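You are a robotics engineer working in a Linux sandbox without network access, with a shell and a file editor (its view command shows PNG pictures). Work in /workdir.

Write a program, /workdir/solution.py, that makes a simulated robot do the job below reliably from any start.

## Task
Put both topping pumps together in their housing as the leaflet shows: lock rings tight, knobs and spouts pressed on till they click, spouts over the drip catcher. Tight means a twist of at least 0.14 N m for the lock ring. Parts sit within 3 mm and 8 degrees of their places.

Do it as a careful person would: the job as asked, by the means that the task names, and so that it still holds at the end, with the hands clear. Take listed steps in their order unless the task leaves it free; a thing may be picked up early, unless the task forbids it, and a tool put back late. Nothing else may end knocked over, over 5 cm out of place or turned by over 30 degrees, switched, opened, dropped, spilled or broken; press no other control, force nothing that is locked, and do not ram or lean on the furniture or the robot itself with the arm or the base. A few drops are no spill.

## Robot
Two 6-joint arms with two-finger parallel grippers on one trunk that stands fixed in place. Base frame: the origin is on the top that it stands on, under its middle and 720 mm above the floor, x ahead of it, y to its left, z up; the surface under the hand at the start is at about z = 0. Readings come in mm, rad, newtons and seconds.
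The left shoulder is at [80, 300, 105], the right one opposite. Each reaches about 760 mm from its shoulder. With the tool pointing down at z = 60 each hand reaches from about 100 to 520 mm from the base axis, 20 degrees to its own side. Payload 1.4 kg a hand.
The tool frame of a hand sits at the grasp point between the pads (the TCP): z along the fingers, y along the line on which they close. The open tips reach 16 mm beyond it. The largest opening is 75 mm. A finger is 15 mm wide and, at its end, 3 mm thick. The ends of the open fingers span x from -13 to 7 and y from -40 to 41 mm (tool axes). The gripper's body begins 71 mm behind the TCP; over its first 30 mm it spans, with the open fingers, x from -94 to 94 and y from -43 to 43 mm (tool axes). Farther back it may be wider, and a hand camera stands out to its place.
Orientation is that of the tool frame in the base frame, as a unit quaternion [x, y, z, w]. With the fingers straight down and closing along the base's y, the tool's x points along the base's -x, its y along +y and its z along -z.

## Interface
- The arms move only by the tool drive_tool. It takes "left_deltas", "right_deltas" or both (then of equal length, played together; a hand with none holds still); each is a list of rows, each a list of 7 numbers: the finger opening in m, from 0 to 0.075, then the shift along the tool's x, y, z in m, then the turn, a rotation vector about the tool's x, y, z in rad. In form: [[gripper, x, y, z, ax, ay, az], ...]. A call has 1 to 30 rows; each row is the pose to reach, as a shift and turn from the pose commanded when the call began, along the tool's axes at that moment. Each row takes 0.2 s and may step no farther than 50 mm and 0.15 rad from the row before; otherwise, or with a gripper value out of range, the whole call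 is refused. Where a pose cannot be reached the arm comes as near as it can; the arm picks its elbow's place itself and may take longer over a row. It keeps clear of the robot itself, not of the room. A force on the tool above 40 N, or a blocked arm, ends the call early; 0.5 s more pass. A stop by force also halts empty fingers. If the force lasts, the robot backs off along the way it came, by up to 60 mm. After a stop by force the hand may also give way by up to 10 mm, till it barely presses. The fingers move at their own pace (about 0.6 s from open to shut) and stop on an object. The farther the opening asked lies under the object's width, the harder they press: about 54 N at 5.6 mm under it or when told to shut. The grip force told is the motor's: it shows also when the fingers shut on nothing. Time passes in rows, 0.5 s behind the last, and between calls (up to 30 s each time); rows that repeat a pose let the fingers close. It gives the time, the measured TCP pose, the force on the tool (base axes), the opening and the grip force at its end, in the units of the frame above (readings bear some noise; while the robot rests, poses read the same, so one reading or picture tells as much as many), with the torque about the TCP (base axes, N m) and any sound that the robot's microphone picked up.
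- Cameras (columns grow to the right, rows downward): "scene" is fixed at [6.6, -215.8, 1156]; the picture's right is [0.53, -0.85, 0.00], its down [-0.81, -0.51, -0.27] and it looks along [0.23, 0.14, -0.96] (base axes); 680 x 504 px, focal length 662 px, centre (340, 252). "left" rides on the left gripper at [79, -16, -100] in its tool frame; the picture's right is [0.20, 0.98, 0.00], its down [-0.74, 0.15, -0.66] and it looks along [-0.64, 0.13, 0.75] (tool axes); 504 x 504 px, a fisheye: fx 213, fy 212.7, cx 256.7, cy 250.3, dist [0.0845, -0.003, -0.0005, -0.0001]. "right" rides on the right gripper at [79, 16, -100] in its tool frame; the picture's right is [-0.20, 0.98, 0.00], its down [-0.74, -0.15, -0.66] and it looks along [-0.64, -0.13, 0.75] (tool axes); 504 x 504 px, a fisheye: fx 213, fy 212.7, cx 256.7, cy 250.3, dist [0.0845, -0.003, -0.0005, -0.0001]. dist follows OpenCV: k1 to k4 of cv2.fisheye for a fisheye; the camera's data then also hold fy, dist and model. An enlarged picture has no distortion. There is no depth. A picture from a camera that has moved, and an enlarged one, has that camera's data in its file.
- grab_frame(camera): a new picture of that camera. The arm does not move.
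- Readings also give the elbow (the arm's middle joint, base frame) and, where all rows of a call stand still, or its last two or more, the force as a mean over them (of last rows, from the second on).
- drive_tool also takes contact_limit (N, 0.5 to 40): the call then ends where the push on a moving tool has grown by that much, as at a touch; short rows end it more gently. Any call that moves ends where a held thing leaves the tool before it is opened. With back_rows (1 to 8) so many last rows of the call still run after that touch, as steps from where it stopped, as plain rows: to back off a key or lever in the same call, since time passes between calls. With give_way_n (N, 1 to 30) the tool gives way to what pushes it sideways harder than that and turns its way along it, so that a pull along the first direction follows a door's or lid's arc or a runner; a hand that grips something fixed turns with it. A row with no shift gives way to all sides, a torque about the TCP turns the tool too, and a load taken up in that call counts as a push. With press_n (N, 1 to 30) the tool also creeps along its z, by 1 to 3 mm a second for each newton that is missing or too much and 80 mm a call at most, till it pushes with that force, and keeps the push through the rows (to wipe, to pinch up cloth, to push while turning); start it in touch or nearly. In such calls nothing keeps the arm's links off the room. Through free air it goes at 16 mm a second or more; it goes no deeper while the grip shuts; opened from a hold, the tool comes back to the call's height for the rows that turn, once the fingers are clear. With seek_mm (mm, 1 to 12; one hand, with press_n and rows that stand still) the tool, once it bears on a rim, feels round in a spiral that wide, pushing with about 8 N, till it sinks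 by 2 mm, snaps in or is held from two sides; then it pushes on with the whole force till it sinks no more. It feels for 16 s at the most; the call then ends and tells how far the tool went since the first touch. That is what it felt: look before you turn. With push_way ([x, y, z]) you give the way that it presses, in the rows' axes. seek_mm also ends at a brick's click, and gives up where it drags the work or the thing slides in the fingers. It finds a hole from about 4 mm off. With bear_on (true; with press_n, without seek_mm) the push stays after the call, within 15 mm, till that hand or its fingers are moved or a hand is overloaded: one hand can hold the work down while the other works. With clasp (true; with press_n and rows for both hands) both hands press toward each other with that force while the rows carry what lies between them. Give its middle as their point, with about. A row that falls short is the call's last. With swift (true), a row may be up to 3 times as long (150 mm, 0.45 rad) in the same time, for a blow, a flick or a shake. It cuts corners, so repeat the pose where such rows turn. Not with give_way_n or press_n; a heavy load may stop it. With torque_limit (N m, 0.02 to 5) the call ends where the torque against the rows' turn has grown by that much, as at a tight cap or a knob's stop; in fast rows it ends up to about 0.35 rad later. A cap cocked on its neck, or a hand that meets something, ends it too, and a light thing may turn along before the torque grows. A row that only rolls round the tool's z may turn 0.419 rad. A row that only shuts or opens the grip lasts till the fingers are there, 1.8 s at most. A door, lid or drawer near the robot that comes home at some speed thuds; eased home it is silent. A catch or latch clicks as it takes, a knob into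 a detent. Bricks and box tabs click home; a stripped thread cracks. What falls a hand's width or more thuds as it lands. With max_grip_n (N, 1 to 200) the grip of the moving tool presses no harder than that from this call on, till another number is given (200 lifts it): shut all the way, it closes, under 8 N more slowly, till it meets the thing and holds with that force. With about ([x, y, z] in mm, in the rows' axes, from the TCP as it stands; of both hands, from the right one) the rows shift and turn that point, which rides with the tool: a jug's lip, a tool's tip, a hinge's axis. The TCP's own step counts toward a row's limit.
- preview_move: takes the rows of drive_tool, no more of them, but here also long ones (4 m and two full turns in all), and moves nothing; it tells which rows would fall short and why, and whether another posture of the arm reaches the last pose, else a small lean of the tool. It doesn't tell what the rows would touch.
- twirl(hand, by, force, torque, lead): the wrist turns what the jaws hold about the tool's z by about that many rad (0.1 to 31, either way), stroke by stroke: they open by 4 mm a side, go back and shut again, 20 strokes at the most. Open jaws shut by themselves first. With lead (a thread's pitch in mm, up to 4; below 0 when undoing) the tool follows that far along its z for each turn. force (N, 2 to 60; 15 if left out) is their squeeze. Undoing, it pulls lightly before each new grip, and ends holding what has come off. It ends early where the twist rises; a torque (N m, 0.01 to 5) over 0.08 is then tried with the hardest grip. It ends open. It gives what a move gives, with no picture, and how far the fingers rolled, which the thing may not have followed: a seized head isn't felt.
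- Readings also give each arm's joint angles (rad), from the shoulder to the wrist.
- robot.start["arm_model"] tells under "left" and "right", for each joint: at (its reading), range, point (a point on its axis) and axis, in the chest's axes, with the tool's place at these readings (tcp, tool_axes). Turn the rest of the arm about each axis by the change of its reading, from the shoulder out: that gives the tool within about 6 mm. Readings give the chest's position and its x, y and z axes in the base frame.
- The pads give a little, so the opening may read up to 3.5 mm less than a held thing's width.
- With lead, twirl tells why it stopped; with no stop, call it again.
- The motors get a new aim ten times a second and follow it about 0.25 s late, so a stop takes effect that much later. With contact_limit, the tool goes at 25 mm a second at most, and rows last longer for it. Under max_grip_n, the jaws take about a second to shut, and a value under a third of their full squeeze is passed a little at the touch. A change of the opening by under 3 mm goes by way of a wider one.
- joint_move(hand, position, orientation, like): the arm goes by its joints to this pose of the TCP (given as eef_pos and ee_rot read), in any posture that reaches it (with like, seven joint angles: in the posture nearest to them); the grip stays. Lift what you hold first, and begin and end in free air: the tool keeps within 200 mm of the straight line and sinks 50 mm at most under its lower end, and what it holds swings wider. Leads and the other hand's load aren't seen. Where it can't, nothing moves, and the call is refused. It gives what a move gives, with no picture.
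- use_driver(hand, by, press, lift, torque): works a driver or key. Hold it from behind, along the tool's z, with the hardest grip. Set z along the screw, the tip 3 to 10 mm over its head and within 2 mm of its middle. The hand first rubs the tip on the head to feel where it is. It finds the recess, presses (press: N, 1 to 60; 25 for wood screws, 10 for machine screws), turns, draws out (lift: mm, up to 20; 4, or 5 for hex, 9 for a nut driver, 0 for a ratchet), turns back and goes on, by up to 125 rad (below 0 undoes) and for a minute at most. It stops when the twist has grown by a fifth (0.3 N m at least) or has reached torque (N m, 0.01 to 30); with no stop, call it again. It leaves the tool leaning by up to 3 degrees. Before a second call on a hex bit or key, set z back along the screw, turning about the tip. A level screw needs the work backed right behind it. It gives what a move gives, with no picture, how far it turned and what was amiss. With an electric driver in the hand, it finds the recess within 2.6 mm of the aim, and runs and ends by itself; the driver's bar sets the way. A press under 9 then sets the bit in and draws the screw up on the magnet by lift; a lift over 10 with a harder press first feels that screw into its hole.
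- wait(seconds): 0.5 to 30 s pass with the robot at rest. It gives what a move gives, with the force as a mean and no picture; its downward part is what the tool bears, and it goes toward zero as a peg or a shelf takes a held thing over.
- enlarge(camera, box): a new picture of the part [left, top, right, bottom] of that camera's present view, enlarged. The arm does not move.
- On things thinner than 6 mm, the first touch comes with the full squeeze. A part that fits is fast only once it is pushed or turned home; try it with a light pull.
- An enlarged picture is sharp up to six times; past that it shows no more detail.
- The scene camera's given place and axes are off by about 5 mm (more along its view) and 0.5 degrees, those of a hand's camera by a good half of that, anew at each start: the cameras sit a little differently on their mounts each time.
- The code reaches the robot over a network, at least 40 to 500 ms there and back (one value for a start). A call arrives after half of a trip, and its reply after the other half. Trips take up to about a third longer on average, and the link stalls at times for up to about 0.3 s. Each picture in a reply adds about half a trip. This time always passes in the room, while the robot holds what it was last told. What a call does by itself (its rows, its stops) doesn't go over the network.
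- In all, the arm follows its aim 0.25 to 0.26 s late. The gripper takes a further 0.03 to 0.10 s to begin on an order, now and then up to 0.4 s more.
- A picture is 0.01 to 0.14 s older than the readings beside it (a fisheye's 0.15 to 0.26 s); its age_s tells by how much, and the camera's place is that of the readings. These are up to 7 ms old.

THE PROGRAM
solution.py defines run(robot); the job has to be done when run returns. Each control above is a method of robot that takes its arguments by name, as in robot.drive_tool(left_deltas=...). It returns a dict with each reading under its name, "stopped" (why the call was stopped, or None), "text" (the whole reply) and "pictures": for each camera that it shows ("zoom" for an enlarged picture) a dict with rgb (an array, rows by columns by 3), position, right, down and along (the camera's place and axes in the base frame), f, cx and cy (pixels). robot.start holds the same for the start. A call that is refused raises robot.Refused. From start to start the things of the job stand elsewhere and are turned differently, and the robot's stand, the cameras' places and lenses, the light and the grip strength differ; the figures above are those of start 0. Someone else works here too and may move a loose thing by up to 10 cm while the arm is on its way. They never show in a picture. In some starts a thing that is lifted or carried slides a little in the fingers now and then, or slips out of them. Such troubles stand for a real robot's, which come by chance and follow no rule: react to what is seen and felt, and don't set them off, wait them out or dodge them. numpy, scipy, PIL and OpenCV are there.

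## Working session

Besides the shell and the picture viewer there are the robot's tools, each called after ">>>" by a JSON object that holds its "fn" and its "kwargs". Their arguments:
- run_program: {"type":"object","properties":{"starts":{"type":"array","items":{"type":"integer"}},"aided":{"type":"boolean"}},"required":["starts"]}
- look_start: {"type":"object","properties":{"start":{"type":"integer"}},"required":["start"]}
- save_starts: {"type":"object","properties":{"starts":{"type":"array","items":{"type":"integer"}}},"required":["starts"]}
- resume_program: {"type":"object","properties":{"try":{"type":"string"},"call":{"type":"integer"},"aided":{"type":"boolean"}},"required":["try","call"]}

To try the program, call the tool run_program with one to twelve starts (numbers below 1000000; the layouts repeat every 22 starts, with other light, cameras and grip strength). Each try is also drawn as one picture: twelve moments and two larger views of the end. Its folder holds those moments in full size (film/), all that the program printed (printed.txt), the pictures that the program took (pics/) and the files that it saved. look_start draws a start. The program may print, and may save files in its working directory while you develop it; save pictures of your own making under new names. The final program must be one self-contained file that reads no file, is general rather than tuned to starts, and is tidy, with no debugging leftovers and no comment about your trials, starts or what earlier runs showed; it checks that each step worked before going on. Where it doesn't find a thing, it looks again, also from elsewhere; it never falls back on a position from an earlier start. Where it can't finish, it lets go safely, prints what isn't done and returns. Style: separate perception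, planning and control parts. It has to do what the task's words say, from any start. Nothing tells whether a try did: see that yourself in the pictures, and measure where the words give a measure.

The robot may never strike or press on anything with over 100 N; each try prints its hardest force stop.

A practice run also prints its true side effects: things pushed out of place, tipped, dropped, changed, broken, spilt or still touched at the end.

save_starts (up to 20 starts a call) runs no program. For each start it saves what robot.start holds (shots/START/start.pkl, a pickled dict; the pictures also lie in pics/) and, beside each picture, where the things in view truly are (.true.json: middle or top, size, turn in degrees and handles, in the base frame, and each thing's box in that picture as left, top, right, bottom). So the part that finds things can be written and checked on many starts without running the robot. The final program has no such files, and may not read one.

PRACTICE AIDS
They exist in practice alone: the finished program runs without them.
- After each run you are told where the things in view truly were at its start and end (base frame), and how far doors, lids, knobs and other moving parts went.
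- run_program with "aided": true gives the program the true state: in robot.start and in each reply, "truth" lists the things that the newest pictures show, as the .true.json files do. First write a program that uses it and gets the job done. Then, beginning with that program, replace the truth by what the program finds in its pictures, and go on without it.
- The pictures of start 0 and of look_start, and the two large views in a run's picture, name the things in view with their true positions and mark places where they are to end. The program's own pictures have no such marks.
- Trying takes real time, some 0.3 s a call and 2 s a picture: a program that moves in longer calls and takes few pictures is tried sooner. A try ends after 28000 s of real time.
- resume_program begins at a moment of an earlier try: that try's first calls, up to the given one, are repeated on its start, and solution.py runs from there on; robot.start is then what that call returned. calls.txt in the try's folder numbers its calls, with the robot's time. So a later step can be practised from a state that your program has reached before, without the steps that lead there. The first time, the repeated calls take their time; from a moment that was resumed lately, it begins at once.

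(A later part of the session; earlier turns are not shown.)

```bash
cd /workdir; cat src/2_planning.py | sed -n 1,330p
```

```text
# ======================================================================================================
# PLANNING
# ======================================================================================================

# The arm as balls (x, y, z, radius). Those far from the fingertips are swollen, as their place is less sure.
FINGER = np.array([(x, y, z, r) for z, y, r, xs in [
    (14, 1.5, 2.5, (-4.5, 4.5)), (6, 2, 3, (-12, -4, 4.5)), (-3, 2.7, 4, (-19, -8, 4)), (-13, 4, 6, (-27, -12, 3)),
    (-25, 6, 8.5, (-36, -17, 1)), (-38, 9, 12, (-49, -25, -1)), (-54, 12, 16, (-60, -32, -4)), (-58, 12, 16, (-85,))]
    for x in xs])
PALM = np.array([(x, y, -78, 19) for x in (-82, -56, -31, -6) for y in (-31, 0, 31)] + [(-82, 0, -98, 23)]
                + [(-44, 0, z, 36) for z in (-110, -140, -170)])
CAMERA = np.array([(86, 17, -108, 26), (55, 13, -113, 18), (28, 10, -116, 18), (2, 7, -119, 18)])
LIMBS = {3: np.array([(-45, 0, 74, 39), (-80, 0, 74, 41), (-45, 0, 30, 42), (0, 0, 0, 46)]),
         2: np.array([(-60, 0, z, 42) for z in (200, 160, 120, 80)] + [(-55, 0, 25, 58), (0, 0, 0, 60)]),
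         1: np.array([(0, 0, z, 44) for z in (205, 160, 115)] + [(0, 0, 65, 52)])}
LIMB_BALLS = sum(len(balls) for balls in LIMBS.values())
# The stand and the arms' feet, with the berth that the robot insists on.
STAND = np.array([post(53, 0, 35), post(48, 35, 105), post(28, 105, 250, x=-12), post(44, 250, 700, x=-35)]
                 + [block(14, 106, y - 113, y + 113, 0, 60, 40) for y in (-300, 300)])
SHOULDERS = np.array([post(57, 55, 160, 65, y) for y in (-300, 300)])
FOOT_PLATES = np.array([block(25, 95, y - 100, y + 100, -100, 100) for y in (-300, 300)])
POINTING_DOWN = turn(Y, PI)
STAND_OFF = 55.0   # the hand comes and leaves along its fingers for this far
BRUSH = 1.5        # the fingertips may brush what is under them
RING_WIDTH = 47.0
ARC_STEP = PI / 24


def opening_for(width):
    return np.minimum(width + 11, FULL_OPENING)


def moved_balls(pose, balls):
    centres = carry(pose, balls[..., :3])
    return np.concatenate([centres, np.broadcast_to(balls[..., 3:], centres.shape[:-1] + (1,))], -1)


def finger_balls(opening):
    finger = FINGER + np.multiply.outer(opening, [[0, 0.5, 0, 0]])
    return np.concatenate([finger, finger * [1, -1, 1, 1]], -2)


def least_gap(balls, others):
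    apart = np.sqrt(abs((balls[..., None, :3] ** 2).sum(-1) + (others[..., None, :, :3] ** 2).sum(-1)
                        - 2 * balls[..., :3] @ np.swapaxes(others[..., :3], -1, -2)))
    return (apart - balls[..., 3:] - others[..., None, :, 3]).min((-1, -2))


def swept_balls(hand, tool, openings, ways):
    """The hand at some openings, and at some distances on its way to a tool pose."""
    balls = np.vstack([*finger_balls(np.array(openings)), PALM, CAMERA * [1, MIRROR[hand], 1, 1]])
    return moved_balls(tool @ shift(z=-np.array(ways)), balls).reshape(-1, 4)


@cache
def outline_balls(kind):
    """Small balls on a thing's outline, to keep it clear while it is carried."""
    rims = SHAPES[kind].hull.reshape(-1, 2, 16, 3)[:, :, ::2]
    rims = np.concatenate([rims + (np.roll(rims, 1, 2) - rims) * t for t in np.arange(6) / 6], 2)
    points = np.concatenate([rims[:, 0] + (rims[:, 1] - rims[:, 0]) * t for t in (0, 1, 0.5, 0.25, 0.75)]).reshape(-1, 3)
    kept = points[:1]
    for point in points:
        if norm(kept - point, axis=1).min() > 5 + SHAPES[kind].radius / 4:
            kept = np.vstack([kept, point])
    return np.c_[kept, np.full(len(kept), 2.0)]


def likeness(poses, others, distance):
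    """About how many of the other poses each pose resembles."""
    return sum(np.exp(-((to_step(inv(other) @ poses) / np.repeat([distance, 0.4], 3)) ** 2).sum(1))
               for other in others if len(poses))


def shortest_way(lengths, clear, checks):
    """The nodes on a short way from node 0 to node 1, or None. An edge is checked only when a best way uses it."""
    parents, queue = {}, [(0.0, 0.0, 0, 0)]
    while queue and checks and 1 not in parents:
        _, so_far, node, parent = heapq.heappop(queue)
        if node in parents:
            continue
        checks -= 1
        if node == 0 or clear(parent, node):
            parents[node] = parent
            for after in set(range(len(lengths))) - set(parents):
                way = so_far + lengths[node, after]
                heapq.heappush(queue, (way + 1.5 * lengths[after, 1] - 9 * (after == 1), way, after, node))
    if 1 not in parents:
        return None
    order = [1]
    while order[0]:
        order.insert(0, parents[order[0]])
    return order


class Space:
    """The room that one arm has: among the things, the robot's stand and the other arm."""
    FAR = 40.0

    def __init__(self, world, hand, other_postures=(), without=(), daring=0.0):
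        self.hand, self.model, self.daring = hand, world.cameras[hand], daring
        self.bodies = [(np.eye(4), STAND[i:j] - daring * (np.arange(7) > 2)) for i, j in ((0, 4), (4, 5), (5, 6))]
        self.bodies += [(np.eye(4), solid[None]) for solid in SHOULDERS]
        self.bodies += [(inv(thing.pose), thing.shape.solids) for thing in world.things
                        if not thing.hand and thing not in without]
        for joints in other_postures:
            load = next((thing for thing in world.things if thing.hand == OTHER[hand]), None)
            balls = Space(world, OTHER[hand]).balls(joints, FULL_OPENING, load)
            self.bodies.append((np.eye(4), np.array([post(r + 5, z - r - 5, z + r + 5, x, y) for x, y, z, r in balls
                                                     if not 2.5 < r < 16])))

    def balls(self, joints, opening, load=None):
        links = self.model.links(joints)
        groups = [finger_balls(opening), CAMERA * [1, MIRROR[self.hand], 1, 1], PALM]
        if load is not None:
            groups.insert(0, moved_balls(load.in_hand, outline_balls(load.kind)))
        return np.concatenate([moved_balls(links[-1], balls) for balls in groups]
                              + [moved_balls(links[i], balls) for i, balls in LIMBS.items()], -2)

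    def gaps(self, balls):
        """For each ball the gap to the nearest obstacle but the table, up to FAR."""
        flat = balls.reshape(-1, 4)
        gap = np.full(len(flat), self.FAR)
        for to_body, solids in self.bodies:
            low, high = (solids[:, :3] - solids[:, 3:6]).min(0), (solids[:, :3] + solids[:, 3:6]).max(0)
            points = to_body[:3, :3] @ flat[:, :3].T + to_body[:3, 3:]
            near = np.flatnonzero(np.maximum(low[:, None] - points, points - high[:, None]).max(0) < flat[:, 3] + gap)
            gap[near] = np.minimum(gap[near], solid_distance(points.T[near], solids) - flat[near, 3])
        return gap.reshape(balls.shape[:-1])

    def clearances(self, joints, opening, load=None):
        """For each row of joint angles the least gap at the fingertips and the load, and that of all the rest."""
        balls = self.balls(joints, opening, load)
        small = balls[:, :-2, 3] < 5
        balls[:, :-2, Z] += BRUSH * small
        gap = np.minimum(self.gaps(balls[:, :-2]), balls[:, :-2, Z] - balls[:, :-2, 3])
        from_itself = least_gap(balls[:, :-LIMB_BALLS], balls[:, -8:]) + 5
        return np.where(small, gap, self.FAR).min(1), np.minimum(np.where(small, self.FAR, gap).min(1), from_itself)

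    def clearance(self, joints, opening, load=None):
        return np.minimum(*self.clearances(joints, opening, load))

    def roomiest_opening(self, tool, width):
        """The opening with which the fingers, on their way to a tool pose, keep farthest from everything."""
        openings = opening_for(width + np.arange(0, 17, 4))
        tools = tool @ shift(z=-np.arange(0, STAND_OFF, 12))
        balls = moved_balls(tools[:, None], finger_balls(openings))
        gaps = np.minimum(self.gaps(balls), balls[..., Z] - balls[..., 3] + 2)
        return float(openings[np.argmin(np.exp(-gaps / 2).sum((0, 2)) - 1e-6 * openings)])

    def rate(self, stages, openings):
        """The cost of each candidate, inf where it fails. Each stage holds one tool pose for each candidate."""
        strain, solutions = np.zeros(len(openings)), []
        for tools in stages:
            alive = np.flatnonzero(np.isfinite(strain))
            joints = np.zeros((len(strain), 6))
            joints[alive] = found = self.model.solve(tools[alive])
            room = np.nan_to_num(np.minimum(found[:, 2] - 0.45, 1.3 - abs(found[:, 4]))) / 2
            room = np.minimum(room, joint_room(self.hand, found))
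            solutions.append(joints)
            room[abs(joints - solutions[0])[alive].max(1) > 1.2] = 0
            strain[alive] = np.maximum(strain[alive], np.where(room > 0.04, 3 * np.exp(-room.clip(0) / 0.08), np.inf))
        gaps = np.full((2, len(strain)), self.FAR)
        for joints in solutions:
            alive = np.flatnonzero(np.isfinite(strain) & (gaps.min(0) > -self.daring))
            if len(alive):
                gaps[:, alive] = np.minimum(gaps[:, alive], self.clearances(joints[alive], openings[alive]))
        crowding = [2, 4] @ np.exp(-gaps.clip(-10) / [[1.5], [3.5]])
        return np.where(gaps.min(0) > -self.daring, strain + crowding, np.inf)

    def access(self, poses, grasps, rise, stand_off, shunned):
        """For each grasp the cost of reaching a part at the best of some poses that look alike, and that pose."""
        tools = (poses @ grasps["pose"][:, None]).reshape(-1, 4, 4)
        tips = carry(tools, finger_balls(grasps["width"].repeat(len(poses)))[:, [0, 1, len(FINGER), len(FINGER) + 1], :3])
        hopeful = (tools[:, Z, Z] < 0.2) & (tips[..., Z].min(1) > 2.5 - BRUSH)
        hopeful[hopeful] = joint_room(self.hand, solve_joints(self.hand, tools[hopeful])) > -0.08
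        cost = np.full(len(tools), np.inf)
        tools, openings = tools[hopeful], opening_for(grasps["width"]).repeat(len(poses))[hopeful]
        stages = [tools, shift(z=rise) @ tools, tools @ shift(z=-stand_off), tools @ shift(z=-stand_off / 2),
                  shift(z=rise / 2) @ tools]
        low_camera = (1 - tools[:, Z, :3] @ (CAMERA[0, :3] * [1, 0, 1]) / 75).clip(0)
        cost[hopeful] = self.rate(stages, openings) + 0.8 * (PI - lean(tools)) ** 2 + 1.5 * low_camera
        cost[hopeful] += 10 * likeness(tools, shunned, 15) + 2 * abs(tools[:, Z, Y]).clip(0, 0.35)
        cost = cost.reshape(len(grasps), len(poses))
        return cost.min(1), cost.argmin(1)

    def path(self, start, goal, opening, load, random):
        """Joint angles to pass from start to goal, or None."""
        if (path := self.open_path(start, goal, opening, load, random)) is not None:
            return path
        leaving, entering = [self.escape(end, opening, load, random) for end in (start, goal)]
        path = self.open_path(leaving[-1], entering[-1], opening, load, random)
        return None if path is None else np.vstack([*leaving, *path[1:-1], *entering[::-1]])

    def escape(self, joints, opening, load, random):
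        """Postures that lead out of a tight spot in small steps, each toward more room."""
        chains, least = np.array([[joints]]), self.clearance(joints[None], opening, load)[0] - 1.5
        while len(chains[0]) < 16 and self.clearance(chains[0, -1:], opening, load)[0] < 25:
            parents = chains[random.integers(len(chains), size=250)]
            steps = unit(random.normal(size=(len(parents), 6))) * np.repeat([18, 0.08], 3)
            ends = self.model.solve(nudged(self.model.links(parents[:, -1])[-1], steps))
            good = joint_room(self.hand, ends) > min(0.05, joint_room(self.hand, joints))
            good[good] = self.clearance(ends[good], opening, load) > least
            if not good.any():
                break
            balls = self.balls(ends[good], opening, load)[:, :-2]
            crowding = np.exp(-np.minimum(self.gaps(balls), balls[..., Z] - balls[..., 3]) / 10).sum(1)
            gone = norm(balls - self.balls(joints, opening, load)[:-2], axis=2).mean(1)
            chains = np.concatenate([parents, ends[:, None]], 1)[good][np.argsort(np.log(crowding) - gone / 150)[:12]]
        return chains[0]

    def open_path(self, start, goal, opening, load, random):
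        """A path of a few straight legs, by a wide berth if there is one; or None."""
        ends = np.array([start, goal])
        end_gaps, tools = self.clearance(ends, opening, load), self.model.links(ends)[-1]
        retreats = [shift(z=up) @ tools @ shift(z=-back)
                    for up, back in ((0, 40), (40, 0), (30, 30), (0, 90), (90, 0), (70, 70))]

        def clear(i, j):
            reach = self.balls(np.linspace(nodes[i], nodes[j], 5), opening, load)
            length = norm(np.diff(reach, axis=0), axis=-1).sum(0).max()
            t = np.linspace(0, 1, int(length / 14) + 3)
            needed = np.full(len(t), berth)
            for node, way in ((i, t), (j, 1 - t)):
                if node < 2:
                    needed = np.minimum(needed, min(end_gaps[node] - 1.5, 0.8 * end_gaps[node]) + flare * length * way)
            return (self.clearance(nodes[i] + np.outer(t, nodes[j] - nodes[i]), opening, load) > needed).all()

        for count, spread, berth, flare in ((60, 0.25, 25, 0.25), (150, 0.5, 20, 0.15), (300, 0.9, 14, 0.04)):
            t = random.uniform(-0.3, 1.3, (count, 1)).clip(0, 1)
            vias = start + t * (goal - start) + random.normal(0, spread, (count, 6)) * random.random((count, 1))
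            vias[:, 1] -= random.uniform(0, 2 * spread, count)
            sidesteps = [shift(*way) @ tools for way in random.uniform([-110, -110, 0], [110, 110, 60], (count // 12, 3))]
            vias = np.vstack([self.model.solve(np.vstack(retreats + sidesteps)), vias])
            vias = vias.clip(*(JOINT_RANGE[self.hand] + [[0.06], [-0.06]]))
            vias = vias[self.at_ease(vias) & (abs(solve_joints(self.hand, tool_pose(self.hand, vias)) - vias).max(1) < 1e-3)]
            nodes = np.vstack([ends, vias[self.clearance(vias, opening, load) > berth]])
            order = shortest_way(norm((nodes[:, None] - nodes) * [1.3, 1.3, 1.1, 1, 1, 1], axis=-1) + 0.15, clear, 2 * count)
            if order:
                return nodes[order]
        return None

    def at_ease(self, joints):
        return (joint_room(self.hand, joints) > 0.05) & (joints[:, 2] > 0.5) & (abs(joints[:, 4]) < 1.2)

    def viewpoints(self, point, distances, random, count=8000):
        """Joint angles from which the hand's camera sees a point past the fingers, and the camera's places."""
        ways = (turn(Z, random.uniform(-PI, PI, count)) @ turn(Y, PI - np.arccos(random.uniform(0.2, 1, count)))
                @ turn(Z, random.uniform(-PI, PI, count)))
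        cameras = (shift(*point) @ ways @ shift(z=-random.uniform(*distances, count))
                   @ turn(Y, random.uniform(-0.5, 0.5, count)) @ turn(X, -random.uniform(0.3, 0.65, count)))
        cameras = cameras[self.at_ease(solve_joints(self.hand, cameras @ inv(self.model.mount)))][:400]
        joints = self.model.solve(cameras @ inv(self.model.mount))
        good = self.at_ease(joints)
        good[good] = self.clearance(joints[good], FULL_OPENING) > 28
        return joints[good], cameras[good, :3, 3]

    def sight(self, cameras, point):
        """For each camera's place, how free its line of sight to the point is: the least gap, as an angle."""
        ways = np.arange(30, 400, 12)
        spots = point + unit(cameras - point)[:, None] * ways[:, None]
        return (self.gaps(np.concatenate([spots, 0 * spots[..., :1]], -1)) / ways.clip(0, 130)).min(1)


@dataclass
class Handling:
    """How a kind of part is gripped."""
    grips: list      # each: poses in the part (the fingers close along y and may tilt about it), width, cost
    backs: tuple     # how far the TCP may stay behind such a point
    squeeze: float   # N
    weight: float    # N
    holder: tuple = None   # where it stands on the right board for a new grip, and how deep
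    topples: bool = False  # it can't be stood on the table


def round_about(point, count):
    return shift(*point) @ turn(Z, np.arange(count) * 2 * PI / count)


ACROSS = turn(Z, PI / 2)
KNOB = Handling([(shift(z=18), 36, 0), (shift(z=5), 18, 0.5)], (0, 4, 8, 11), 50, 0.2)
HANDLING = {
    "jar": Handling([(shift(0, y, 86) @ ACROSS, 58, abs(y) / 40) for y in (-30, 0, 30)]
                    + [(round_about((28, y, 88), 2) @ ACROSS, 2.2, 1.5 + abs(y) / 40) for y in (-25, 0, 25)]
                    + [(round_about((0, 54, 88), 2), 2.2, 2.5)], (0,), 50, 0.8),
    "body": Handling([(round_about((0, 0, 104), 16), 33.5, 0)]
                     + [(round_about((0, y, 89), 2) @ ACROSS, 62, 1.5) for y in (-45, -14, 20)]
                     + [(round_about((0, 0, z), 8), 33.5, 1) for z in (20, 62)],
                     (1, 6), 50, 2.0, holder=(-48, 91, 8, 22), topples=True),
    "ball": Handling([(shift(z=8), 16, 0)], (9, 10.5, 12, 13.3), 20, 0.15),
    "spring": Handling([(shift(z=z), 23.5, (58 - z) / 30) for z in (58, 45)], (0, 7, 11), 20, 0.1),
    "plunger": Handling([(shift(z=z), 10, (70 - z) / 30) for z in (70, 55, 30)] + [(shift(z=6), 25, 1.5)],
                        (0, 9, 11.5, 13.5), 35, 0.4),
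    "ring": Handling([(shift(z=9), 46, 0)], (4, 7, 10, 13), 35, 0.2),
    "brown knob": KNOB,
    "red knob": KNOB,
    "spout": Handling([(round_about((0, 0, 22.5), 24), 17, 0), (round_about((0, 0, 34), 12), 12, 0.5)]
                      + [(shift(0, -18, 48.3) @ turn(Y, roll) @ round_about((0, 0, 0), 2) @ ACROSS, 12, 0.3 + 2.5 * roll ** 2)
                         for roll in (0, 0.25, -0.25, 0.5, -0.5, 0.8, -0.8, 1.6, -1.6)]
                      + [(shift(0, -44, 48.3) @ turn(Y, roll) @ round_about((0, 0, 0), 2) @ ACROSS, 12, 7)
                         for roll in (1.6, -1.6)],
                      (2, 9, 11, 12.5), 54, 0.5, holder=(88, -48, 10, 10)),
    "catcher": Handling([(shift(x, y, 12) @ ACROSS, 39, abs(x) / 70) for x in range(-72, 73, 18) for y in (-13, -6, 0, 6, 13)]
                        + [(shift(x, 0, 12), 52, abs(x) / 70) for x in (-78, -40, 0, 40, 78)],
                        (8, 11), 50, 1.0),
}
GRASP = np.dtype([("pose", float, (4, 4)), ("width", float), ("cost", float)])


@cache
def grasps_for(kind):
    """All tool poses, in the part's frame, at which only the pads meet it."""
    handling, found = HANDLING[kind], []
    tilts = np.radians([0, 10, 20, 30, 38, 45, 52, 60, 75, 90, 105, 120, 128, 135, 142, 150, 165, 180])
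    tilts = np.zeros(1) if kind == "ball" else np.r_[tilts, -tilts[1:-1]]
    for frames, width, cost in handling.grips:
        balls = np.vstack([finger_balls(width + 9), PALM, CAMERA * [1, 0, 1, 1.2]])
        balls = np.vstack([balls - (0, 0, way, 0) for way in (0, 12, 25, 40)])
        for back in handling.backs:
            for tool in (frames.reshape(-1, 1, 4, 4) @ turn(Y, tilts) @ POINTING_DOWN @ shift(z=-back)).reshape(-1, 4, 4):
                if (solid_distance(carry(tool, balls[:, :3]), SHAPES[kind].solids) > balls[:, 3]).all():
                    found.append((tool, width, cost + (back / 13) ** 3))
    return np.array(found, GRASP)


@cache
def alike(kind):
    """The turns that leave a part looking the same."""
    shape = SHAPES[kind]
    turns, tilts = round_about((0, 0, 0), shape.symmetry or 24), turn(Y, np.array([0, PI][:1 + (kind == "spring")]))
    if kind == "ball":
```

```bash
cd /workdir; cat src/2_planning.py | sed -n 330,607p
```

```text
    if kind == "ball":
        tilts = turn(Y, np.radians([0, -12, 12, -22, 22, -31, 32, -39, -47]))[:, None] @ turn(X, np.radians([0, 10, -10, 19, -19]))
    middle = shift(z=shape.middle[Z])
    return (turns[:, None] @ middle @ tilts.reshape(-1, 4, 4) @ inv(middle)).reshape(-1, 4, 4)


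@dataclass(eq=False)
class Place:
    """Where a part is let go: on the table, on the thing that it is fitted to, or in the other hand."""
    offset: np.ndarray
    rise: float = LIFT   # it comes straight down from this far above
    base: Thing = None
    cost: float = 0.0
    next_grasp: np.void = None   # with which the other hand takes it

    @property
    def pose(self):
        return self.base.pose @ self.offset if self.base else self.offset

    @property
    def mouth(self):
        """Where the part first meets what it goes onto."""
        return self.pose[:3, 3] + (self.base.shape.hull[:, Z].max() - self.offset[Z, 3] if self.base else LIFT) * UP


@dataclass
class Move:
    """One hand takes a part and lets go of it at a place."""
    part: Thing
    hand: str
    grasp: np.void
    start_turn: np.ndarray   # which of the poses that look alike is meant, where it lies
    place: Place
    end_turn: np.ndarray     # and at the place

    @property
    def take(self):
        return self.part.pose @ self.start_turn @ self.grasp["pose"]

    @property
    def give(self):
        return self.place.pose @ self.end_turn @ (inv(self.part.in_hand) if self.part.hand else self.grasp["pose"])


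class Route:
    """The ways to bring one part to one of its places, with stopovers for a new grip where need be."""
    MOVE_COST, HAND_OVER_COST = 4.0, 3.0

    def __init__(self, world, part, places, daring, without=None):
        self.world, self.part, self.goals = world, part, len(places)
        self.spaces = [Space(world, hand, without=[part, without], daring=daring) for hand in HANDS]
        self.grasps = grasps_for(part.kind)
        if part.hand:
            self.grasps = np.append(self.grasps, np.array([(inv(part.in_hand), part.width, 0)], GRASP))
        self.places, self.costs, self.turns = [], [], []
        for place in [Place(part.pose, way_out(part)[Z]), *places, *part.stopovers, *self.holders()]:
            self.add(place)
        if part.hand:
            self.costs[0][:], self.turns[0][:] = np.inf, 0
            self.costs[0][HANDS.index(part.hand), -1] = 0

    def holders(self):
        """The free holders on the boards, in which the part stands upright for a new grip."""
        holder = HANDLING[self.part.kind].holder
        for kind, side in (("left board", -1), ("right board", 1)) if holder else ():
            for board in self.world.all(kind):
                space = Space(self.world, "left", without=[self.part, board])
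                for offset in round_about((side * holder[X], holder[Y], holder[Z]), 8):
                    if space.gaps(moved_balls(board.pose @ offset, outline_balls(self.part.kind))).min() > 6:
                        yield Place(offset, holder[3] + 11, board, 0.5 + (offset[X, X] < 0.9))

    def add(self, place, useful=None):
        costs, turns = np.full((2, len(self.grasps)), np.inf), np.zeros((2, len(self.grasps)), int)
        stand_off = STAND_OFF / (2 if 0 < len(self.places) <= self.goals else 1)
        poses, shunned = place.pose @ alike(self.part.kind), self.part.failed_takes * (not self.places)
        for i, space in enumerate(self.spaces):
            some = slice(None) if useful is None else useful[i]
            costs[i, some], turns[i, some] = space.access(poses, self.grasps[some], place.rise, stand_off, shunned)
        if place.base:
            costs += 6 * likeness(self.grasps["pose"], self.part.failed_grasps, 8)
        self.places.append(place)
        self.costs.append(costs + place.cost + self.grasps["cost"] / 2)
        self.turns.append(turns)

    def add_set_downs(self, count, random, all_grasps, as_held=False):
        """Adds free spots on the table or a board; unless all_grasps, only for the grasps of the two ends."""
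        useful = None if all_grasps else np.isfinite(self.costs[:1 + self.goals]).any(0)
        shape, space = self.part.shape, self.spaces[0]
        centre = np.median([thing.middle[Y] for thing in self.world.things if thing.shape.flat])
        for _ in range(150 * count):
            up = shape.rests[random.integers(len(shape.rests)) * (random.random() < 0.7)]
            laid_down = up[Z] < min(self.part.pose[Z, Z] - 0.6, shape.rests[0, Z])
            if as_held:
                up = self.part.pose[Z, :3]
            elif up[Z] > 0.9 if HANDLING[self.part.kind].topples else laid_down:
                continue
            spot = random.uniform([110, -150], [500, 150]) + [0, random.choice([0, 0, centre, self.part.middle[Y]])]
            pose = shift(*spot) @ turn(Z, random.uniform(-PI, PI)) @ levelling(up) @ shift(*-shape.middle)
            hull = carry(pose, shape.hull)
            foot = hull[hull[:, Z] < hull[:, Z].min() + 12]
            floor = self.world.floor(np.vstack([foot + (x, y, 0) for x in (-10, 10) for y in (-10, 10)]))
            pose = shift(z=floor[0] - hull[:, Z].min()) @ pose
            outline = moved_balls(pose, outline_balls(self.part.kind))
            outline[:, Z] = outline[:, Z].clip(floor[0] + 16)
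            if np.ptp(floor) == 0 and floor[0] < 20 and abs(spot[Y] - centre) < 430 and space.gaps(outline).min() > 13:
                self.add(Place(pose, cost=1.5 * (shape.symmetry == 0 and abs(up[Z]) < 0.5) + 3 * laid_down), useful)
                count -= 1
            if not count:
                break

    def add_hand_overs(self, giver, random):
        """Adds places where one hand, with a grasp of the start, passes the part to the other, with one of a goal."""
        ends, pairs = [self.costs[0][giver], np.min(self.costs[1:1 + self.goals], axis=0)[1 - giver]], []
        for chance in np.linspace(0.3, 1.5, 40) if np.isfinite(ends).any(1).all() else ():
            picks = np.argmin(ends - chance * random.gumbel(size=np.shape(ends)), axis=1)
            grasps = self.grasps[picks]
            grasps["pose"][1] = random.choice(alike(self.part.kind)) @ grasps["pose"][1]
            swept = [[swept_balls(HANDS[hand], grasp["pose"], grasp["width"] + np.array([0, 12, 24]), ways)
                      for ways in ([0], [0, 20, 40])] for hand, grasp in zip((giver, 1 - giver), grasps)]
            gap = min(least_gap(swept[0][0], swept[1][1]), least_gap(swept[0][1], swept[1][0]))
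            if gap > 5:
                crowding = 8 * np.exp(-gap / 6)
                pairs.append((ends[0][picks[0]] + ends[1][picks[1]] + crowding, crowding, picks, grasps))
        for _, crowding, picks, grasps in sorted(pairs, key=lambda pair: pair[0])[:3]:
            pose, cost = self.meeting([self.spaces[giver], self.spaces[1 - giver]], grasps, random)
            self.places.append(Place(pose, 0.0, next_grasp=grasps[1]))
            self.costs.append(np.full_like(self.costs[0], np.inf))
            self.costs[-1][[giver, 1 - giver], picks] = (self.HAND_OVER_COST + cost + crowding + grasps["cost"]) / 2
            self.turns.append(0 * self.turns[0])

    def meeting(self, spaces, grasps, random, count=2000):
        """A pose of the part in the air at which two hands can have these grasps, and its cost."""
        poses = rigid(Rotation.random(count, random).as_matrix(), random.uniform([200, -130, 130], [450, 130, 380], (count, 3)))
        for space, grasp in zip(spaces, grasps):
            poses = poses[space.at_ease(solve_joints(space.hand, poses @ grasp["pose"]))]
        if not len(poses := poses[:30]):
            return np.eye(4), np.inf
        cost, arms = np.zeros(len(poses)), []
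        for space, grasp in zip(spaces, grasps):
            tools = poses @ grasp["pose"]
            cost += 3 * space.rate([tools, tools @ shift(z=-STAND_OFF)], np.full(len(poses), FULL_OPENING))
            cost += 0.5 * (1 + (tools @ space.model.mount)[:, Z, Z])   # the cameras take their bearings from the table
            arms.append(space.balls(space.model.solve(tools), FULL_OPENING))
        room = np.min([least_gap(arms[0], arms[1][:, -LIMB_BALLS:]), least_gap(arms[1], arms[0][:, -LIMB_BALLS:]),
                       spaces[0].gaps(moved_balls(poses, outline_balls(self.part.kind))).min(1)], axis=0)
        cost[room < 30] = np.inf
        return poses[cost.argmin()], cost.min()

    def hindrance(self):
        """The loose thing that is most in the hand's way where the part lies or where it is to go, or None."""
        def ends(route):
            return min(route.costs[0].min(), 60) + min(np.min(route.costs[1:1 + route.goals]), 60)
        places = self.places[:1 + self.goals]
        costs = {thing: ends(Route(self.world, self.part, places[1:], self.spaces[0].daring, thing))
                 for thing in self.world.things if not (thing.fitted or thing.shape.flat or thing is self.part)
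                 and min(norm(thing.middle - place.mouth) for place in places) < 150 + thing.shape.radius}
        costs[None] = ends(self) - self.MOVE_COST
        return min(costs, key=costs.get)

    def best(self):
        """For each goal the cost of the cheapest way there, and the places on that way."""
        costs = np.array(self.costs).reshape(len(self.costs), -1)
        edges = np.array([(row + costs).min(1) for row in costs]) + self.MOVE_COST
        edges[1:1 + self.goals] = np.inf
        total, ways = edges[0], [[i] for i in range(len(edges))]
        for _ in range(3):
            through = total[:, None] + edges
            ways = [ways[via] + [i] if through[via, i] < total[i] else ways[i] for i, via in enumerate(through.argmin(0))]
            total = np.minimum(total, through.min(0))
        return total[1:1 + self.goals], ways[1:1 + self.goals]

    def first_move(self, way):
        index, later = way[0], [self.places[i] for i in way[1:-1]]
        self.part.stopovers = tuple(place for place in later if place.next_grasp is None)
        hand, grasp = np.unravel_index(np.argmin(self.costs[0] + self.costs[index]), self.costs[0].shape)
        start, end = alike(self.part.kind)[[self.turns[0][hand, grasp], self.turns[index][hand, grasp]]]
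        return Move(self.part, HANDS[hand], self.grasps[grasp], start, self.places[index], end)


def plan_move(world, parts, places, random):
    """The first move of the cheapest way to bring one of the parts to one of the places, or None.

    The berth round the hand is cut down only as far as there is no other way."""
    for daring in (0, 2, 4, 7):
        routes = [Route(world, part, places, daring) for part in parts]
        for route in routes * (daring > 2):
            if not route.part.hand and (hindrance := route.hindrance()):
                spots = [place.mouth for place in route.places[:1 + route.goals]]
                if move := plan_set_down(world, hindrance, random, daring, away_from=spots):
                    return move
        hopeful = [route for route in routes if np.isfinite(route.costs[0]).any()]
        for effort, good_enough in enumerate((12, 15, 17, 20, 24, 28, 34, 60)):
            for route in hopeful * (effort > 0):
                route.add_set_downs(10, random, all_grasps=effort > 3)
                for giver in range(len(HANDS)):
                    route.add_hand_overs(giver, random)
            totals, ways = zip(*[route.best() for route in routes])
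            totals = np.array(totals)
            left_over = totals[::-1, ::-1].clip(0, 16) if totals.shape == (2, 2) else 0
            part, place = np.unravel_index(np.argmin(1.1 * totals + left_over), totals.shape)
            if totals[part, place] < good_enough:
                return routes[part].first_move(ways[part][place])
    return None


def plan_touch_up(world, part, place, daring):
    """A move that sets a part right where it sits, or None."""
    route = Route(world, part, [place], daring)
    return route.first_move([1]) if np.isfinite(route.costs[0] + route.costs[1]).any() else None


def way_out(part):
    """How far a part is slid and then lifted to come free. By an arm's foot plate it could catch, and there is little room."""
    hull = carry(part.pose, part.shape.hull)
    hull = hull[hull[:, Z] < max(25, hull[:, Z].min() + 1)]
    gap = solid_distance(hull, FOOT_PLATES).min()
    slides = 14 * round_about((0, 0, 0), 8)[:, :3, X] * (gap < 3)
    slide = max(slides, key=lambda slide: solid_distance(hull + slide, FOOT_PLATES).min())
    return slide + UP * (14 if gap < 40 and hull[:, Z].min() < 4 and HANDLING[part.kind].weight < 0.7 else part.lift)


def plan_set_down(world, part, random, daring, as_held=False, away_from=()):
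    """A move that puts a part down anywhere safe, or None."""
    route = Route(world, part, [], daring)
    route.add_set_downs(40, random, False, as_held)
    costs = [(route.costs[0] + costs).min() + sum(max(0, 260 - norm(place.mouth - spot)) / 8 for spot in away_from)
             for place, costs in zip(route.places, route.costs)][1:]
    return route.first_move([1 + np.argmin(costs)]) if np.isfinite(costs).any() else None


def plan_stroke(world, ring, daring):
    """A long, clear, clockwise turn of a ring: the hand, its poses about the ring, and at which one it can enter."""
    found, count = [], round(2 * PI / ARC_STEP)
    for hand in HANDS:
        space = Space(world, hand, without=[ring], daring=daring)
        for tilt in np.radians([0, 8, 16, 24, 32, -8, -16, -24]):
            grasps = turn(Z, -np.arange(count) * ARC_STEP) @ shift(z=9) @ turn(Y, tilt) @ POINTING_DOWN @ shift(z=-5)
            tools, openings = ring.pose @ grasps, np.full(count, opening_for(RING_WIDTH))
            clear = np.isfinite(space.rate([tools], openings))
            entry = space.rate([tools, tools @ shift(z=-STAND_OFF), tools @ shift(z=-STAND_OFF / 2)], openings)
            for first in np.flatnonzero(clear & ~np.roll(clear, 1)):
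                arc = (first + np.arange(np.argmin(np.roll(clear, -first)))) % count
                worth = (min(len(arc), 22) - 2) * (1 - abs(tilt)) * (1 if np.isfinite(entry[arc].min()) else 0.3)
                found.append((worth, hand, grasps[arc], entry[arc].argmin()))
    return max(found, key=lambda stroke: stroke[0])[1:] if found else None


def plan_looks(world, postures, hands, point, random):
    """Hands and their postures, the best first, for seeing a point freely and from a new side."""
    before, choices = [unit(view.pose[:3, 3] - point) for view in world.views if view.covers(point)], []
    for hand in hands:
        space = Space(world, hand, [postures[OTHER[hand]]])
        joints, cameras = space.viewpoints(point, (190, 330), random)
        ways = unit(cameras - point)
        cost = (np.max([ways @ way for way in before + [0 * UP]], axis=0) + 2 * (0.55 - ways[:, Z]).clip(0)
                - 5 * space.sight(cameras, point).clip(-0.3, 0.15) + 0.05 * norm(joints - postures[hand], axis=1))
        choices += [(cost[i], hand, joints[i]) for i in np.argsort(cost)[:3]]
    return [choice[1:] for choice in sorted(choices, key=lambda choice: choice[0])]


def plan_watch(world, hand, now, worker_postures, point, random, anew=False):
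    """Postures, the best first, in which the idle hand is out of the way and sees a point from the side.

    The last of the worker's postures is the one that it has when it is watched. anew asks for another side than now."""
    space, worker = Space(world, hand, worker_postures), world.cameras[OTHER[hand]]
    joints, cameras = space.viewpoints(point, (200, 520), random)
    camera_now = space.model.links(now)[-1] @ space.model.mount
    aim = unit(carry(inv(camera_now), point[None]))[0]
    if aim[Y] < -0.2 and aim[Z] > 0.68 and space.clearance(now[None], FULL_OPENING)[0] > 25:
        joints, cameras = np.vstack([joints, now]), np.vstack([cameras, camera_now[:3, 3]])
    ways = unit(cameras - point)
    workers_way = unit((worker.links(worker_postures[-1])[-1] @ worker.mount)[:3, 3] - point)
    free = Space(world, hand, worker_postures[-1:]).sight(cameras, point)
    effort = norm(joints - now, axis=1)
    cost = (norm(cameras - point, axis=1) / 300 + 3 * (ways @ workers_way) ** 2 + 4 * (ways[:, Z] - 0.5) ** 2
            - 6 * free.clip(-0.4, 0.25) + 0.25 * effort + 0.8 * (effort > 0)
            - space.clearance(joints, FULL_OPENING) / 25 + 5 * anew * (ways @ unit(camera_now[:3, 3] - point)).clip(0) ** 8)
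    return joints[np.argsort(cost)[:4]]
```

```bash
cd /workdir; cat src/0_models.py | cut -c1-200
```

```text
"""Puts two topping pumps together in their housing.

The file has five parts:
  MODELS      rigid motions, the arms' kinematics and the shapes of the things
  PERCEPTION  a small network finds marks (corners, tips, mouths) in each picture; one adjustment over
              all pictures places the things and calibrates the cameras and the arms
  PLANNING    grasps, set-downs for a new grip, and paths that keep clear of everything
  CONTROL     the calls to the robot
  TASK        the leaflet's steps, each one checked before the next
The network's weights stand at the end. Lengths are in mm and angles in rad.
"""
import base64
import heapq
import lzma
from dataclasses import dataclass, field, replace
from functools import cache

import cv2
import numpy as np
from scipy.linalg import block_diag
from scipy.spatial.transform import Rotation

# ======================================================================================================
# MODELS
# ======================================================================================================

inv, norm, PI = np.linalg.inv, np.linalg.norm, np.pi
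X, Y, Z = 0, 1, 2
UP = np.array([0.0, 0.0, 1.0])


def unit(v):
    return v / (norm(v, axis=-1, keepdims=True) + 1e-12)


def rigid(rotation=np.eye(3), position=(0, 0, 0)):
    """A 4 x 4 pose, or a stack of them."""
    rotation, position = np.asarray(rotation), np.asarray(position)
    pose = np.zeros(np.broadcast_shapes(rotation.shape[:-2], position.shape[:-1]) + (4, 4))
    pose[..., :3, :3], pose[..., :3, 3], pose[..., 3, 3] = rotation, position, 1
    return pose


def shift(x=0.0, y=0.0, z=0.0):
    return rigid(position=np.stack(np.broadcast_arrays(x, y, z), -1))


def turn(axis, angle):
    pose = rigid(position=np.zeros(np.shape(angle) + (3,)))
    i, j = (axis + 1) % 3, (axis + 2) % 3
    pose[..., i, i] = pose[..., j, j] = np.cos(angle)
    pose[..., j, i], pose[..., i, j] = np.sin(angle), -np.sin(angle)
    return pose


def to_pose(step):
    """The pose for a shift and a rotation vector, six numbers in all."""
    return rigid(Rotation.from_rotvec(step[..., 3:]).as_matrix(), step[..., :3])


def to_step(pose):
    return np.concatenate([pose[..., :3, 3], Rotation.from_matrix(pose[..., :3, :3]).as_rotvec()], -1)


def nudged(pose, step):
    """The pose after a step in base axes, turning about its own origin."""
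    return rigid(to_pose(step)[..., :3, :3] @ pose[..., :3, :3], pose[..., :3, 3] + step[..., :3])


def step_between(start, end):
    """The step for which nudged(start, step) is end."""
    return to_step(rigid(end[..., :3, :3] @ start[:3, :3].T, end[..., :3, 3] - start[:3, 3]))


def close_to(pose, other, distance, angle):
    step = step_between(pose, other)
    return norm(step[:3]) < distance and norm(step[3:]) < angle


def carry(pose, points):
    """Points (n x 3) taken through a pose, or through each of a stack."""
    return points @ np.swapaxes(pose[..., :3, :3], -1, -2) + pose[..., None, :3, 3]


def divided(path, parts):
    """A path with each leg cut into so many parts."""
    return np.vstack([np.linspace(a, b, parts, endpoint=False) for a, b in zip(path, path[1:])] + [path[-1]])


def levelling(direction):
    """The shortest turn that brings a direction upright."""
    heading = np.arctan2(direction[Y], direction[X])
    return turn(Z, heading) @ turn(Y, -np.arctan2(norm(direction[:2]), direction[Z])) @ turn(Z, -heading)


def lean(pose):
    """The angle between a pose's z and the vertical."""
    return np.arccos(np.clip(pose[..., Z, Z], -1, 1))


# ---- The arms

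HANDS = ("left", "right")
OTHER = {"left": "right", "right": "left"}
MIRROR = {"left": -1, "right": 1}
SHOULDER = {"left": np.array([60, 300, 105.1]), "right": np.array([60, -300, 105.1])}
LINKS = [(Y, (20, 0, 0)), (Y, (0, 0, 264)), (Y, (-60, 0, 245)), (X, (0, 0, 74)), (Z, (0, 0, 0))]
WRIST_TO_TCP = np.array([44, 0, 166.35])
JOINT_RANGE = {"left": np.array([[-3.02, -1.536, 0.035, -1.536, -1.536, -2.059],
                                 [2.58, 2.059, 3.054, 1.536, 1.536, 2.059]]),
               "right": np.array([[-2.58, -1.536, 0.035, -1.536, -1.536, -2.059],
                                  [3.02, 2.059, 3.054, 1.536, 1.536, 2.059]])}
JOINT_AXES = [Z] + [axis for axis, _ in LINKS]
JOINT_STIFFNESS = np.array([80, 80, 80, 10, 10, 10]) * 1e3   # N mm per rad
FULL_OPENING = 75.0


def mirrored(hand, joints):
    """Joint angles of the right arm, or their mirror image for the left one."""
    side = MIRROR[hand]
    return np.asarray(joints, float) * [side, 1, 1, 1, side, side]


def link_poses(hand, joints, flaws=np.eye(4)):
    """The poses of the six links and of the tool; flaws tell how each sits amiss on the one before."""
    seats = rigid(position=[SHOULDER[hand], *(offset for _, offset in LINKS), WRIST_TO_TCP]) @ flaws
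    poses = [np.eye(4)]
    for i, axis in enumerate(JOINT_AXES):
        poses.append(poses[-1] @ seats[..., i, :, :] @ turn(axis, joints[..., i]))
    return poses[1:] + [poses[-1] @ seats[..., 6, :, :]]


def tool_pose(hand, joints):
    return link_poses(hand, joints)[-1]


def joint_give(hand, joints, force):
    """How far the soft joints give under a force at the TCP."""
    *links, tool = link_poses(hand, joints)
    return np.stack([np.cross(link[..., :3, axis], (tool - link)[..., :3, 3]) @ force
                     for link, axis in zip(links, JOINT_AXES)], -1) / JOINT_STIFFNESS


def solve_joints(hand, tool):
    """Joint angles for tool poses, with the elbow up; NaN beyond reach."""
    wrist = tool[..., :3, 3] - tool[..., :3, :3] @ WRIST_TO_TCP - SHOULDER[hand]
    swing = np.arctan2(wrist[..., Y], wrist[..., X])
    local = turn(Z, -swing) @ tool
    pitch = np.arctan2(local[..., X, Z], local[..., Z, Z]) % (2 * PI)
    out = np.hypot(wrist[..., X], wrist[..., Y]) - 20 - 74 * np.sin(pitch)
    up = wrist[..., Z] - 74 * np.cos(pitch)
    upper, fore = 264, np.hypot(245, 60)
    with np.errstate(invalid="ignore"):
        bend = np.arccos((out ** 2 + up ** 2 - upper ** 2 - fore ** 2) / (2 * upper * fore))
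    shoulder = np.arctan2(out, up) - np.arctan2(fore * np.sin(bend), upper + fore * np.cos(bend))
    elbow = bend + np.arctan2(60, 245)
    return np.stack([swing, shoulder, elbow, pitch - shoulder - elbow, np.arcsin(np.clip(-local[..., Y, Z], -1, 1)),
                     np.arctan2(local[..., Y, X], local[..., Y, Y])], -1)


def joint_room(hand, joints):
    """How far the tightest joint is from the end of its range; below zero where it is out of reach."""
    low, high = JOINT_RANGE[hand]
    return np.nan_to_num(np.minimum(joints - low, high - joints).min(-1), nan=-1)


# ---- The things. Each has its origin at its foot and z up; the front (tray, socket, nozzle) is at -y.

def block(x0, x1, y0, y1, z0, z1, rounding=0.0):
    """A solid: its middle, its half sizes and the radius of its upright edges."""
    return [(x0 + x1) / 2, (y0 + y1) / 2, (z0 + z1) / 2, abs(x1 - x0) / 2, (y1 - y0) / 2, (z1 - z0) / 2, rounding]


def post(radius, z0, z1, x=0.0, y=0.0):
    return block(x - radius, x + radius, y - radius, y + radius, z0, z1, radius)


def tub(x, y, height, wall):
    """The floor and the walls of an open box."""
    return ([block(-x, x, -y, y, 0, wall, 3.5), block(2 - x, x - 2, y - wall, y, 0, height),
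             block(2 - x, x - 2, -y, wall - y, 0, height)]
            + [block(side * x, side * (x - wall), 2 - y, y - 2, 0, height) for side in (-1, 1)])


def solid_distance(points, solids):
    """The distance from each point to the nearest of these solids; below zero inside."""
    solids = solids.astype("f4")[..., None]
    x, y, z = (abs(points[:, i].astype("f4") - solids[:, i]) - solids[:, 3 + i] for i in (X, Y, Z))

    def corner(a, b):
        return np.sqrt(np.maximum(a, 0) ** 2 + np.maximum(b, 0) ** 2) + np.minimum(np.maximum(a, b), 0)

    return corner(corner(x + solids[:, 6], y + solids[:, 6]) - solids[:, 6], z).min(0)


def corners(name, x, ys, z):
    return [(name, (side * x, y, z)) for side in (-1, 1) for y in ys]


MARKS = ["ball", "spring end", "rod tip", "piston", "ring top", "ring foot", "brown cap", "knob foot", "red cap",
         "stub", "collar", "first bend", "second bend", "nozzle", "neck", "socket", "barrel foot", "lid front",
         "lid back", "jar rim", "jar foot", "catcher corner", "outer corner", "inner corner", "tray corner",
         "brown label", "red label", "board corner", "cup", "ball seat", "spring peg", "plunger seat", "spout seat",
         "spout rest", "step 1", "step 4", "step 7", "step 10", "plan view", "fingertip"]
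# How poorly the size of each mark tells its distance; a corner looks much the same from near and far.
RANGE_DOUBT = np.array([0.65 if {"corner", "lid", "jar"} & set(name.split()) else 0.35 for name in MARKS])


class Shape:
    """A kind of thing: the marks seen on it, its solids, and the directions that are up when it rests.

    symmetry tells how many turns about z look alike (0: all). A flat thing never leaves the table's plane."""

    def __init__(self, count, marks, solids, rests=((0, 0, 1),), symmetry=1, flat=False):
        self.count, self.symmetry, self.flat = count, symmetry, flat
        self.mark_ids = np.array([MARKS.index(name) for name, _ in marks])
        self.marks = np.array([point for _, point in marks], float)
        self.solids = np.array(solids, float)
        self.rests = unit(np.array(rests, float))
        around = turn(Z, (np.arange(16) + 0.01) * PI / 8)[:, :2, X]
        self.hull = np.vstack([s[:3] + np.c_[np.sign(around) * (s[3:5] - s[6]) + around * s[6], np.full(16, z)]
                               for s in self.solids for z in (-s[5], s[5])])
        self.middle = (self.hull.min(0) + self.hull.max(0)) / 2
        self.radius = norm(self.hull - self.middle, axis=1).max()

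    def nearest_rest(self, pose):
        """The resting direction that is most nearly up at this pose, in base axes."""
        rests = self.rests
        if self.symmetry == 0:
            rests = carry(turn(Z, np.arctan2(pose[Z, Y], pose[Z, X])), rests)
        rests = rests @ pose[:3, :3].T
        return rests[rests[:, Z].argmax()]


def board_shape(side):
    holders = [("cup", -48, 91, 22, 30), ("ball seat", -88, -112, 9, 12), ("spring peg", -34, -112, 8, 24),
               ("plunger seat", 26, -112, 18, 13), ("spout seat", 88, -48, 10, 20), ("spout rest", 88, -110, 13, 43)]
    return Shape(1, corners("board corner", 109, (-139, 139), 7.5) + [(n, (side * x, y, z)) for n, x, y, _, z in holders],
                 [block(-110, 110, -140, 140, 0, 8)] + [post(r, 8, z + 1, side * x, y) for _, x, y, r, z in holders],
                 flat=True)


def knob_shape(cap):
    return Shape(1, [(cap, (0, 0, 26)), ("knob foot", (0, 0, 0))], [post(9, 0, 12), post(18, 12, 25)],
                 rests=[(0, 0, 1), (1, 0, 0), (0, 0, -1)], symmetry=0)


SHAPES = {
    "housing": Shape(1, corners("outer corner", 100, (-33.7, 99), 82) + corners("inner corner", 82.2, (-24, 88.9), 82)
                     + corners("tray corner", 100, (-99,), 10.7)
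                     + [("brown label", (-51.9, -34, 57.1)), ("red label", (51.9, -34, 57.1))],
                     [block(-100, 100, -33.7, 99, 0, 82), block(-100, 100, -99, 0, 0, 9), block(-100, 100, -99, -95, 0, 15),
                      block(-100, -92, -99, 0, 0, 15), block(92, 100, -99, 0, 0, 15)], flat=True),
    "left board": board_shape(-1),
    "right board": board_shape(1),
    "leaflet": Shape(1, [("step 1", (-200.6, 46.4, 252.9)), ("step 4", (200.6, 46.4, 252.9)), ("step 7", (2, 0.2, 169.7)),
                         ("step 10", (-98.9, -46.6, 85.5)), ("plan view", (103, -45.2, 87.9))],
                     [block(-212, 212, -97 + z * 0.556, 100, 0, z + 12) for z in range(0, 284, 12)], flat=True),
    "jar": Shape(2, corners("jar rim", 27.3, (-53.3, 53.3), 100) + corners("jar foot", 27.5, (-53.7, 53.7), 0.5),
                 tub(29, 55, 100, 2.2), rests=[(0, 0, 1), (1, 0, 0), (-1, 0, 0)], symmetry=2),
    "body": Shape(2, [("neck", (0, 0, 114)), ("socket", (0, -54.3, 102)), ("barrel foot", (0, 0, 0))]
                  + corners("lid front", 31, (-73.1,), 90.5) + corners("lid back", 31, (41,), 90.5),
                  [post(16.7, 0, 114), block(-31, 31, -73.1, 41, 88, 90.5), block(-26, 26, -68, 36, 81, 88),
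                   post(9.4, 90, 102, y=-54.3), block(-4.5, 4.5, -59, 0, 37, 81)],
                  rests=[(0, 0, 1), (1, 0, 0.17), (-1, 0, 0.17), (0, -1, 0.28)]),
    "ball": Shape(2, [("ball", (0, 0, 8))], [post(5, 0, 16), post(8, 3, 13)], symmetry=0),
    "spring": Shape(2, [("spring end", (0, 0, 1)), ("spring end", (0, 0, 69))], [post(11.8, 0, 70)],
                    rests=[(0, 0, 1), (1, 0, 0)], symmetry=0),
    "plunger": Shape(2, [("rod tip", (0, 0, 84)), ("piston", (0, 0, 11.8))], [post(12.5, 0, 12), post(5, 12, 84)],
                     rests=[(0, 0, 1), (1, 0, -0.105)], symmetry=0),
    "ring": Shape(2, [("ring top", (0, 0, 17.6)), ("ring foot", (0, 0, 0))], [post(23.5, 0, 17.6)],
                  rests=[(0, 0, 1), (1, 0, 0), (0, 0, -1)], symmetry=0),
    "brown knob": knob_shape("brown cap"),
    "red knob": knob_shape("red cap"),
    "spout": Shape(2, [("stub", (0, 0, 0)), ("collar", (0, 0, 17.6)), ("first bend", (0, 0, 48.3)),
                       ("second bend", (0, -62.1, 48.3)), ("nozzle", (0, -62.1, 29.2))],
                   [post(4.5, 0, 11), post(8.5, 10.6, 24.6), post(6, 24, 48), block(-6, 6, -63, 1, 42.3, 54.3),
                    post(6, 29.2, 48, y=-62.1)], rests=[(1, 0.01, -0.1), (-1, 0.01, -0.1)]),
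    "catcher": Shape(1, corners("catcher corner", 88.3, (-24.3, 24.3), 19),
                     tub(90, 26, 19, 2.5) + [block(x - 1.5, x + 1.5, -25, 25, 0, 18) for x in range(-72, 73, 18)], symmetry=2),
}
LIFT = 45.0   # a part is lifted straight off the table by this much


@dataclass(eq=False)
class Thing:
    kind: str
    pose: np.ndarray
    since: int = 0               # the first picture that shows it where it is now
    belief: tuple = None         # (pose, spread): what is known of its place without pictures
    fitted: bool = False         # it has been put into the housing
    hand: str = None             # the hand that holds it
    in_hand: np.ndarray = None   # its pose in that hand's tool frame
    width: float = 0.0           # between the fingers that hold it
    lift: float = LIFT           # how far it must rise to come free
    screwed: float = 0.0         # how far a ring has been turned on
    failed_takes: tuple = ()     # the tool poses at which the fingers didn't get hold of it
    failed_grasps: tuple = ()    # those, in its own frame, with which it didn't go into its place
    stopovers: tuple = ()        # the places where it is planned to get a new grip

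    @property
    def shape(self):
        return SHAPES[self.kind]

    @property
    def middle(self):
        return self.pose[:3, :3] @ self.shape.middle + self.pose[:3, 3]
```

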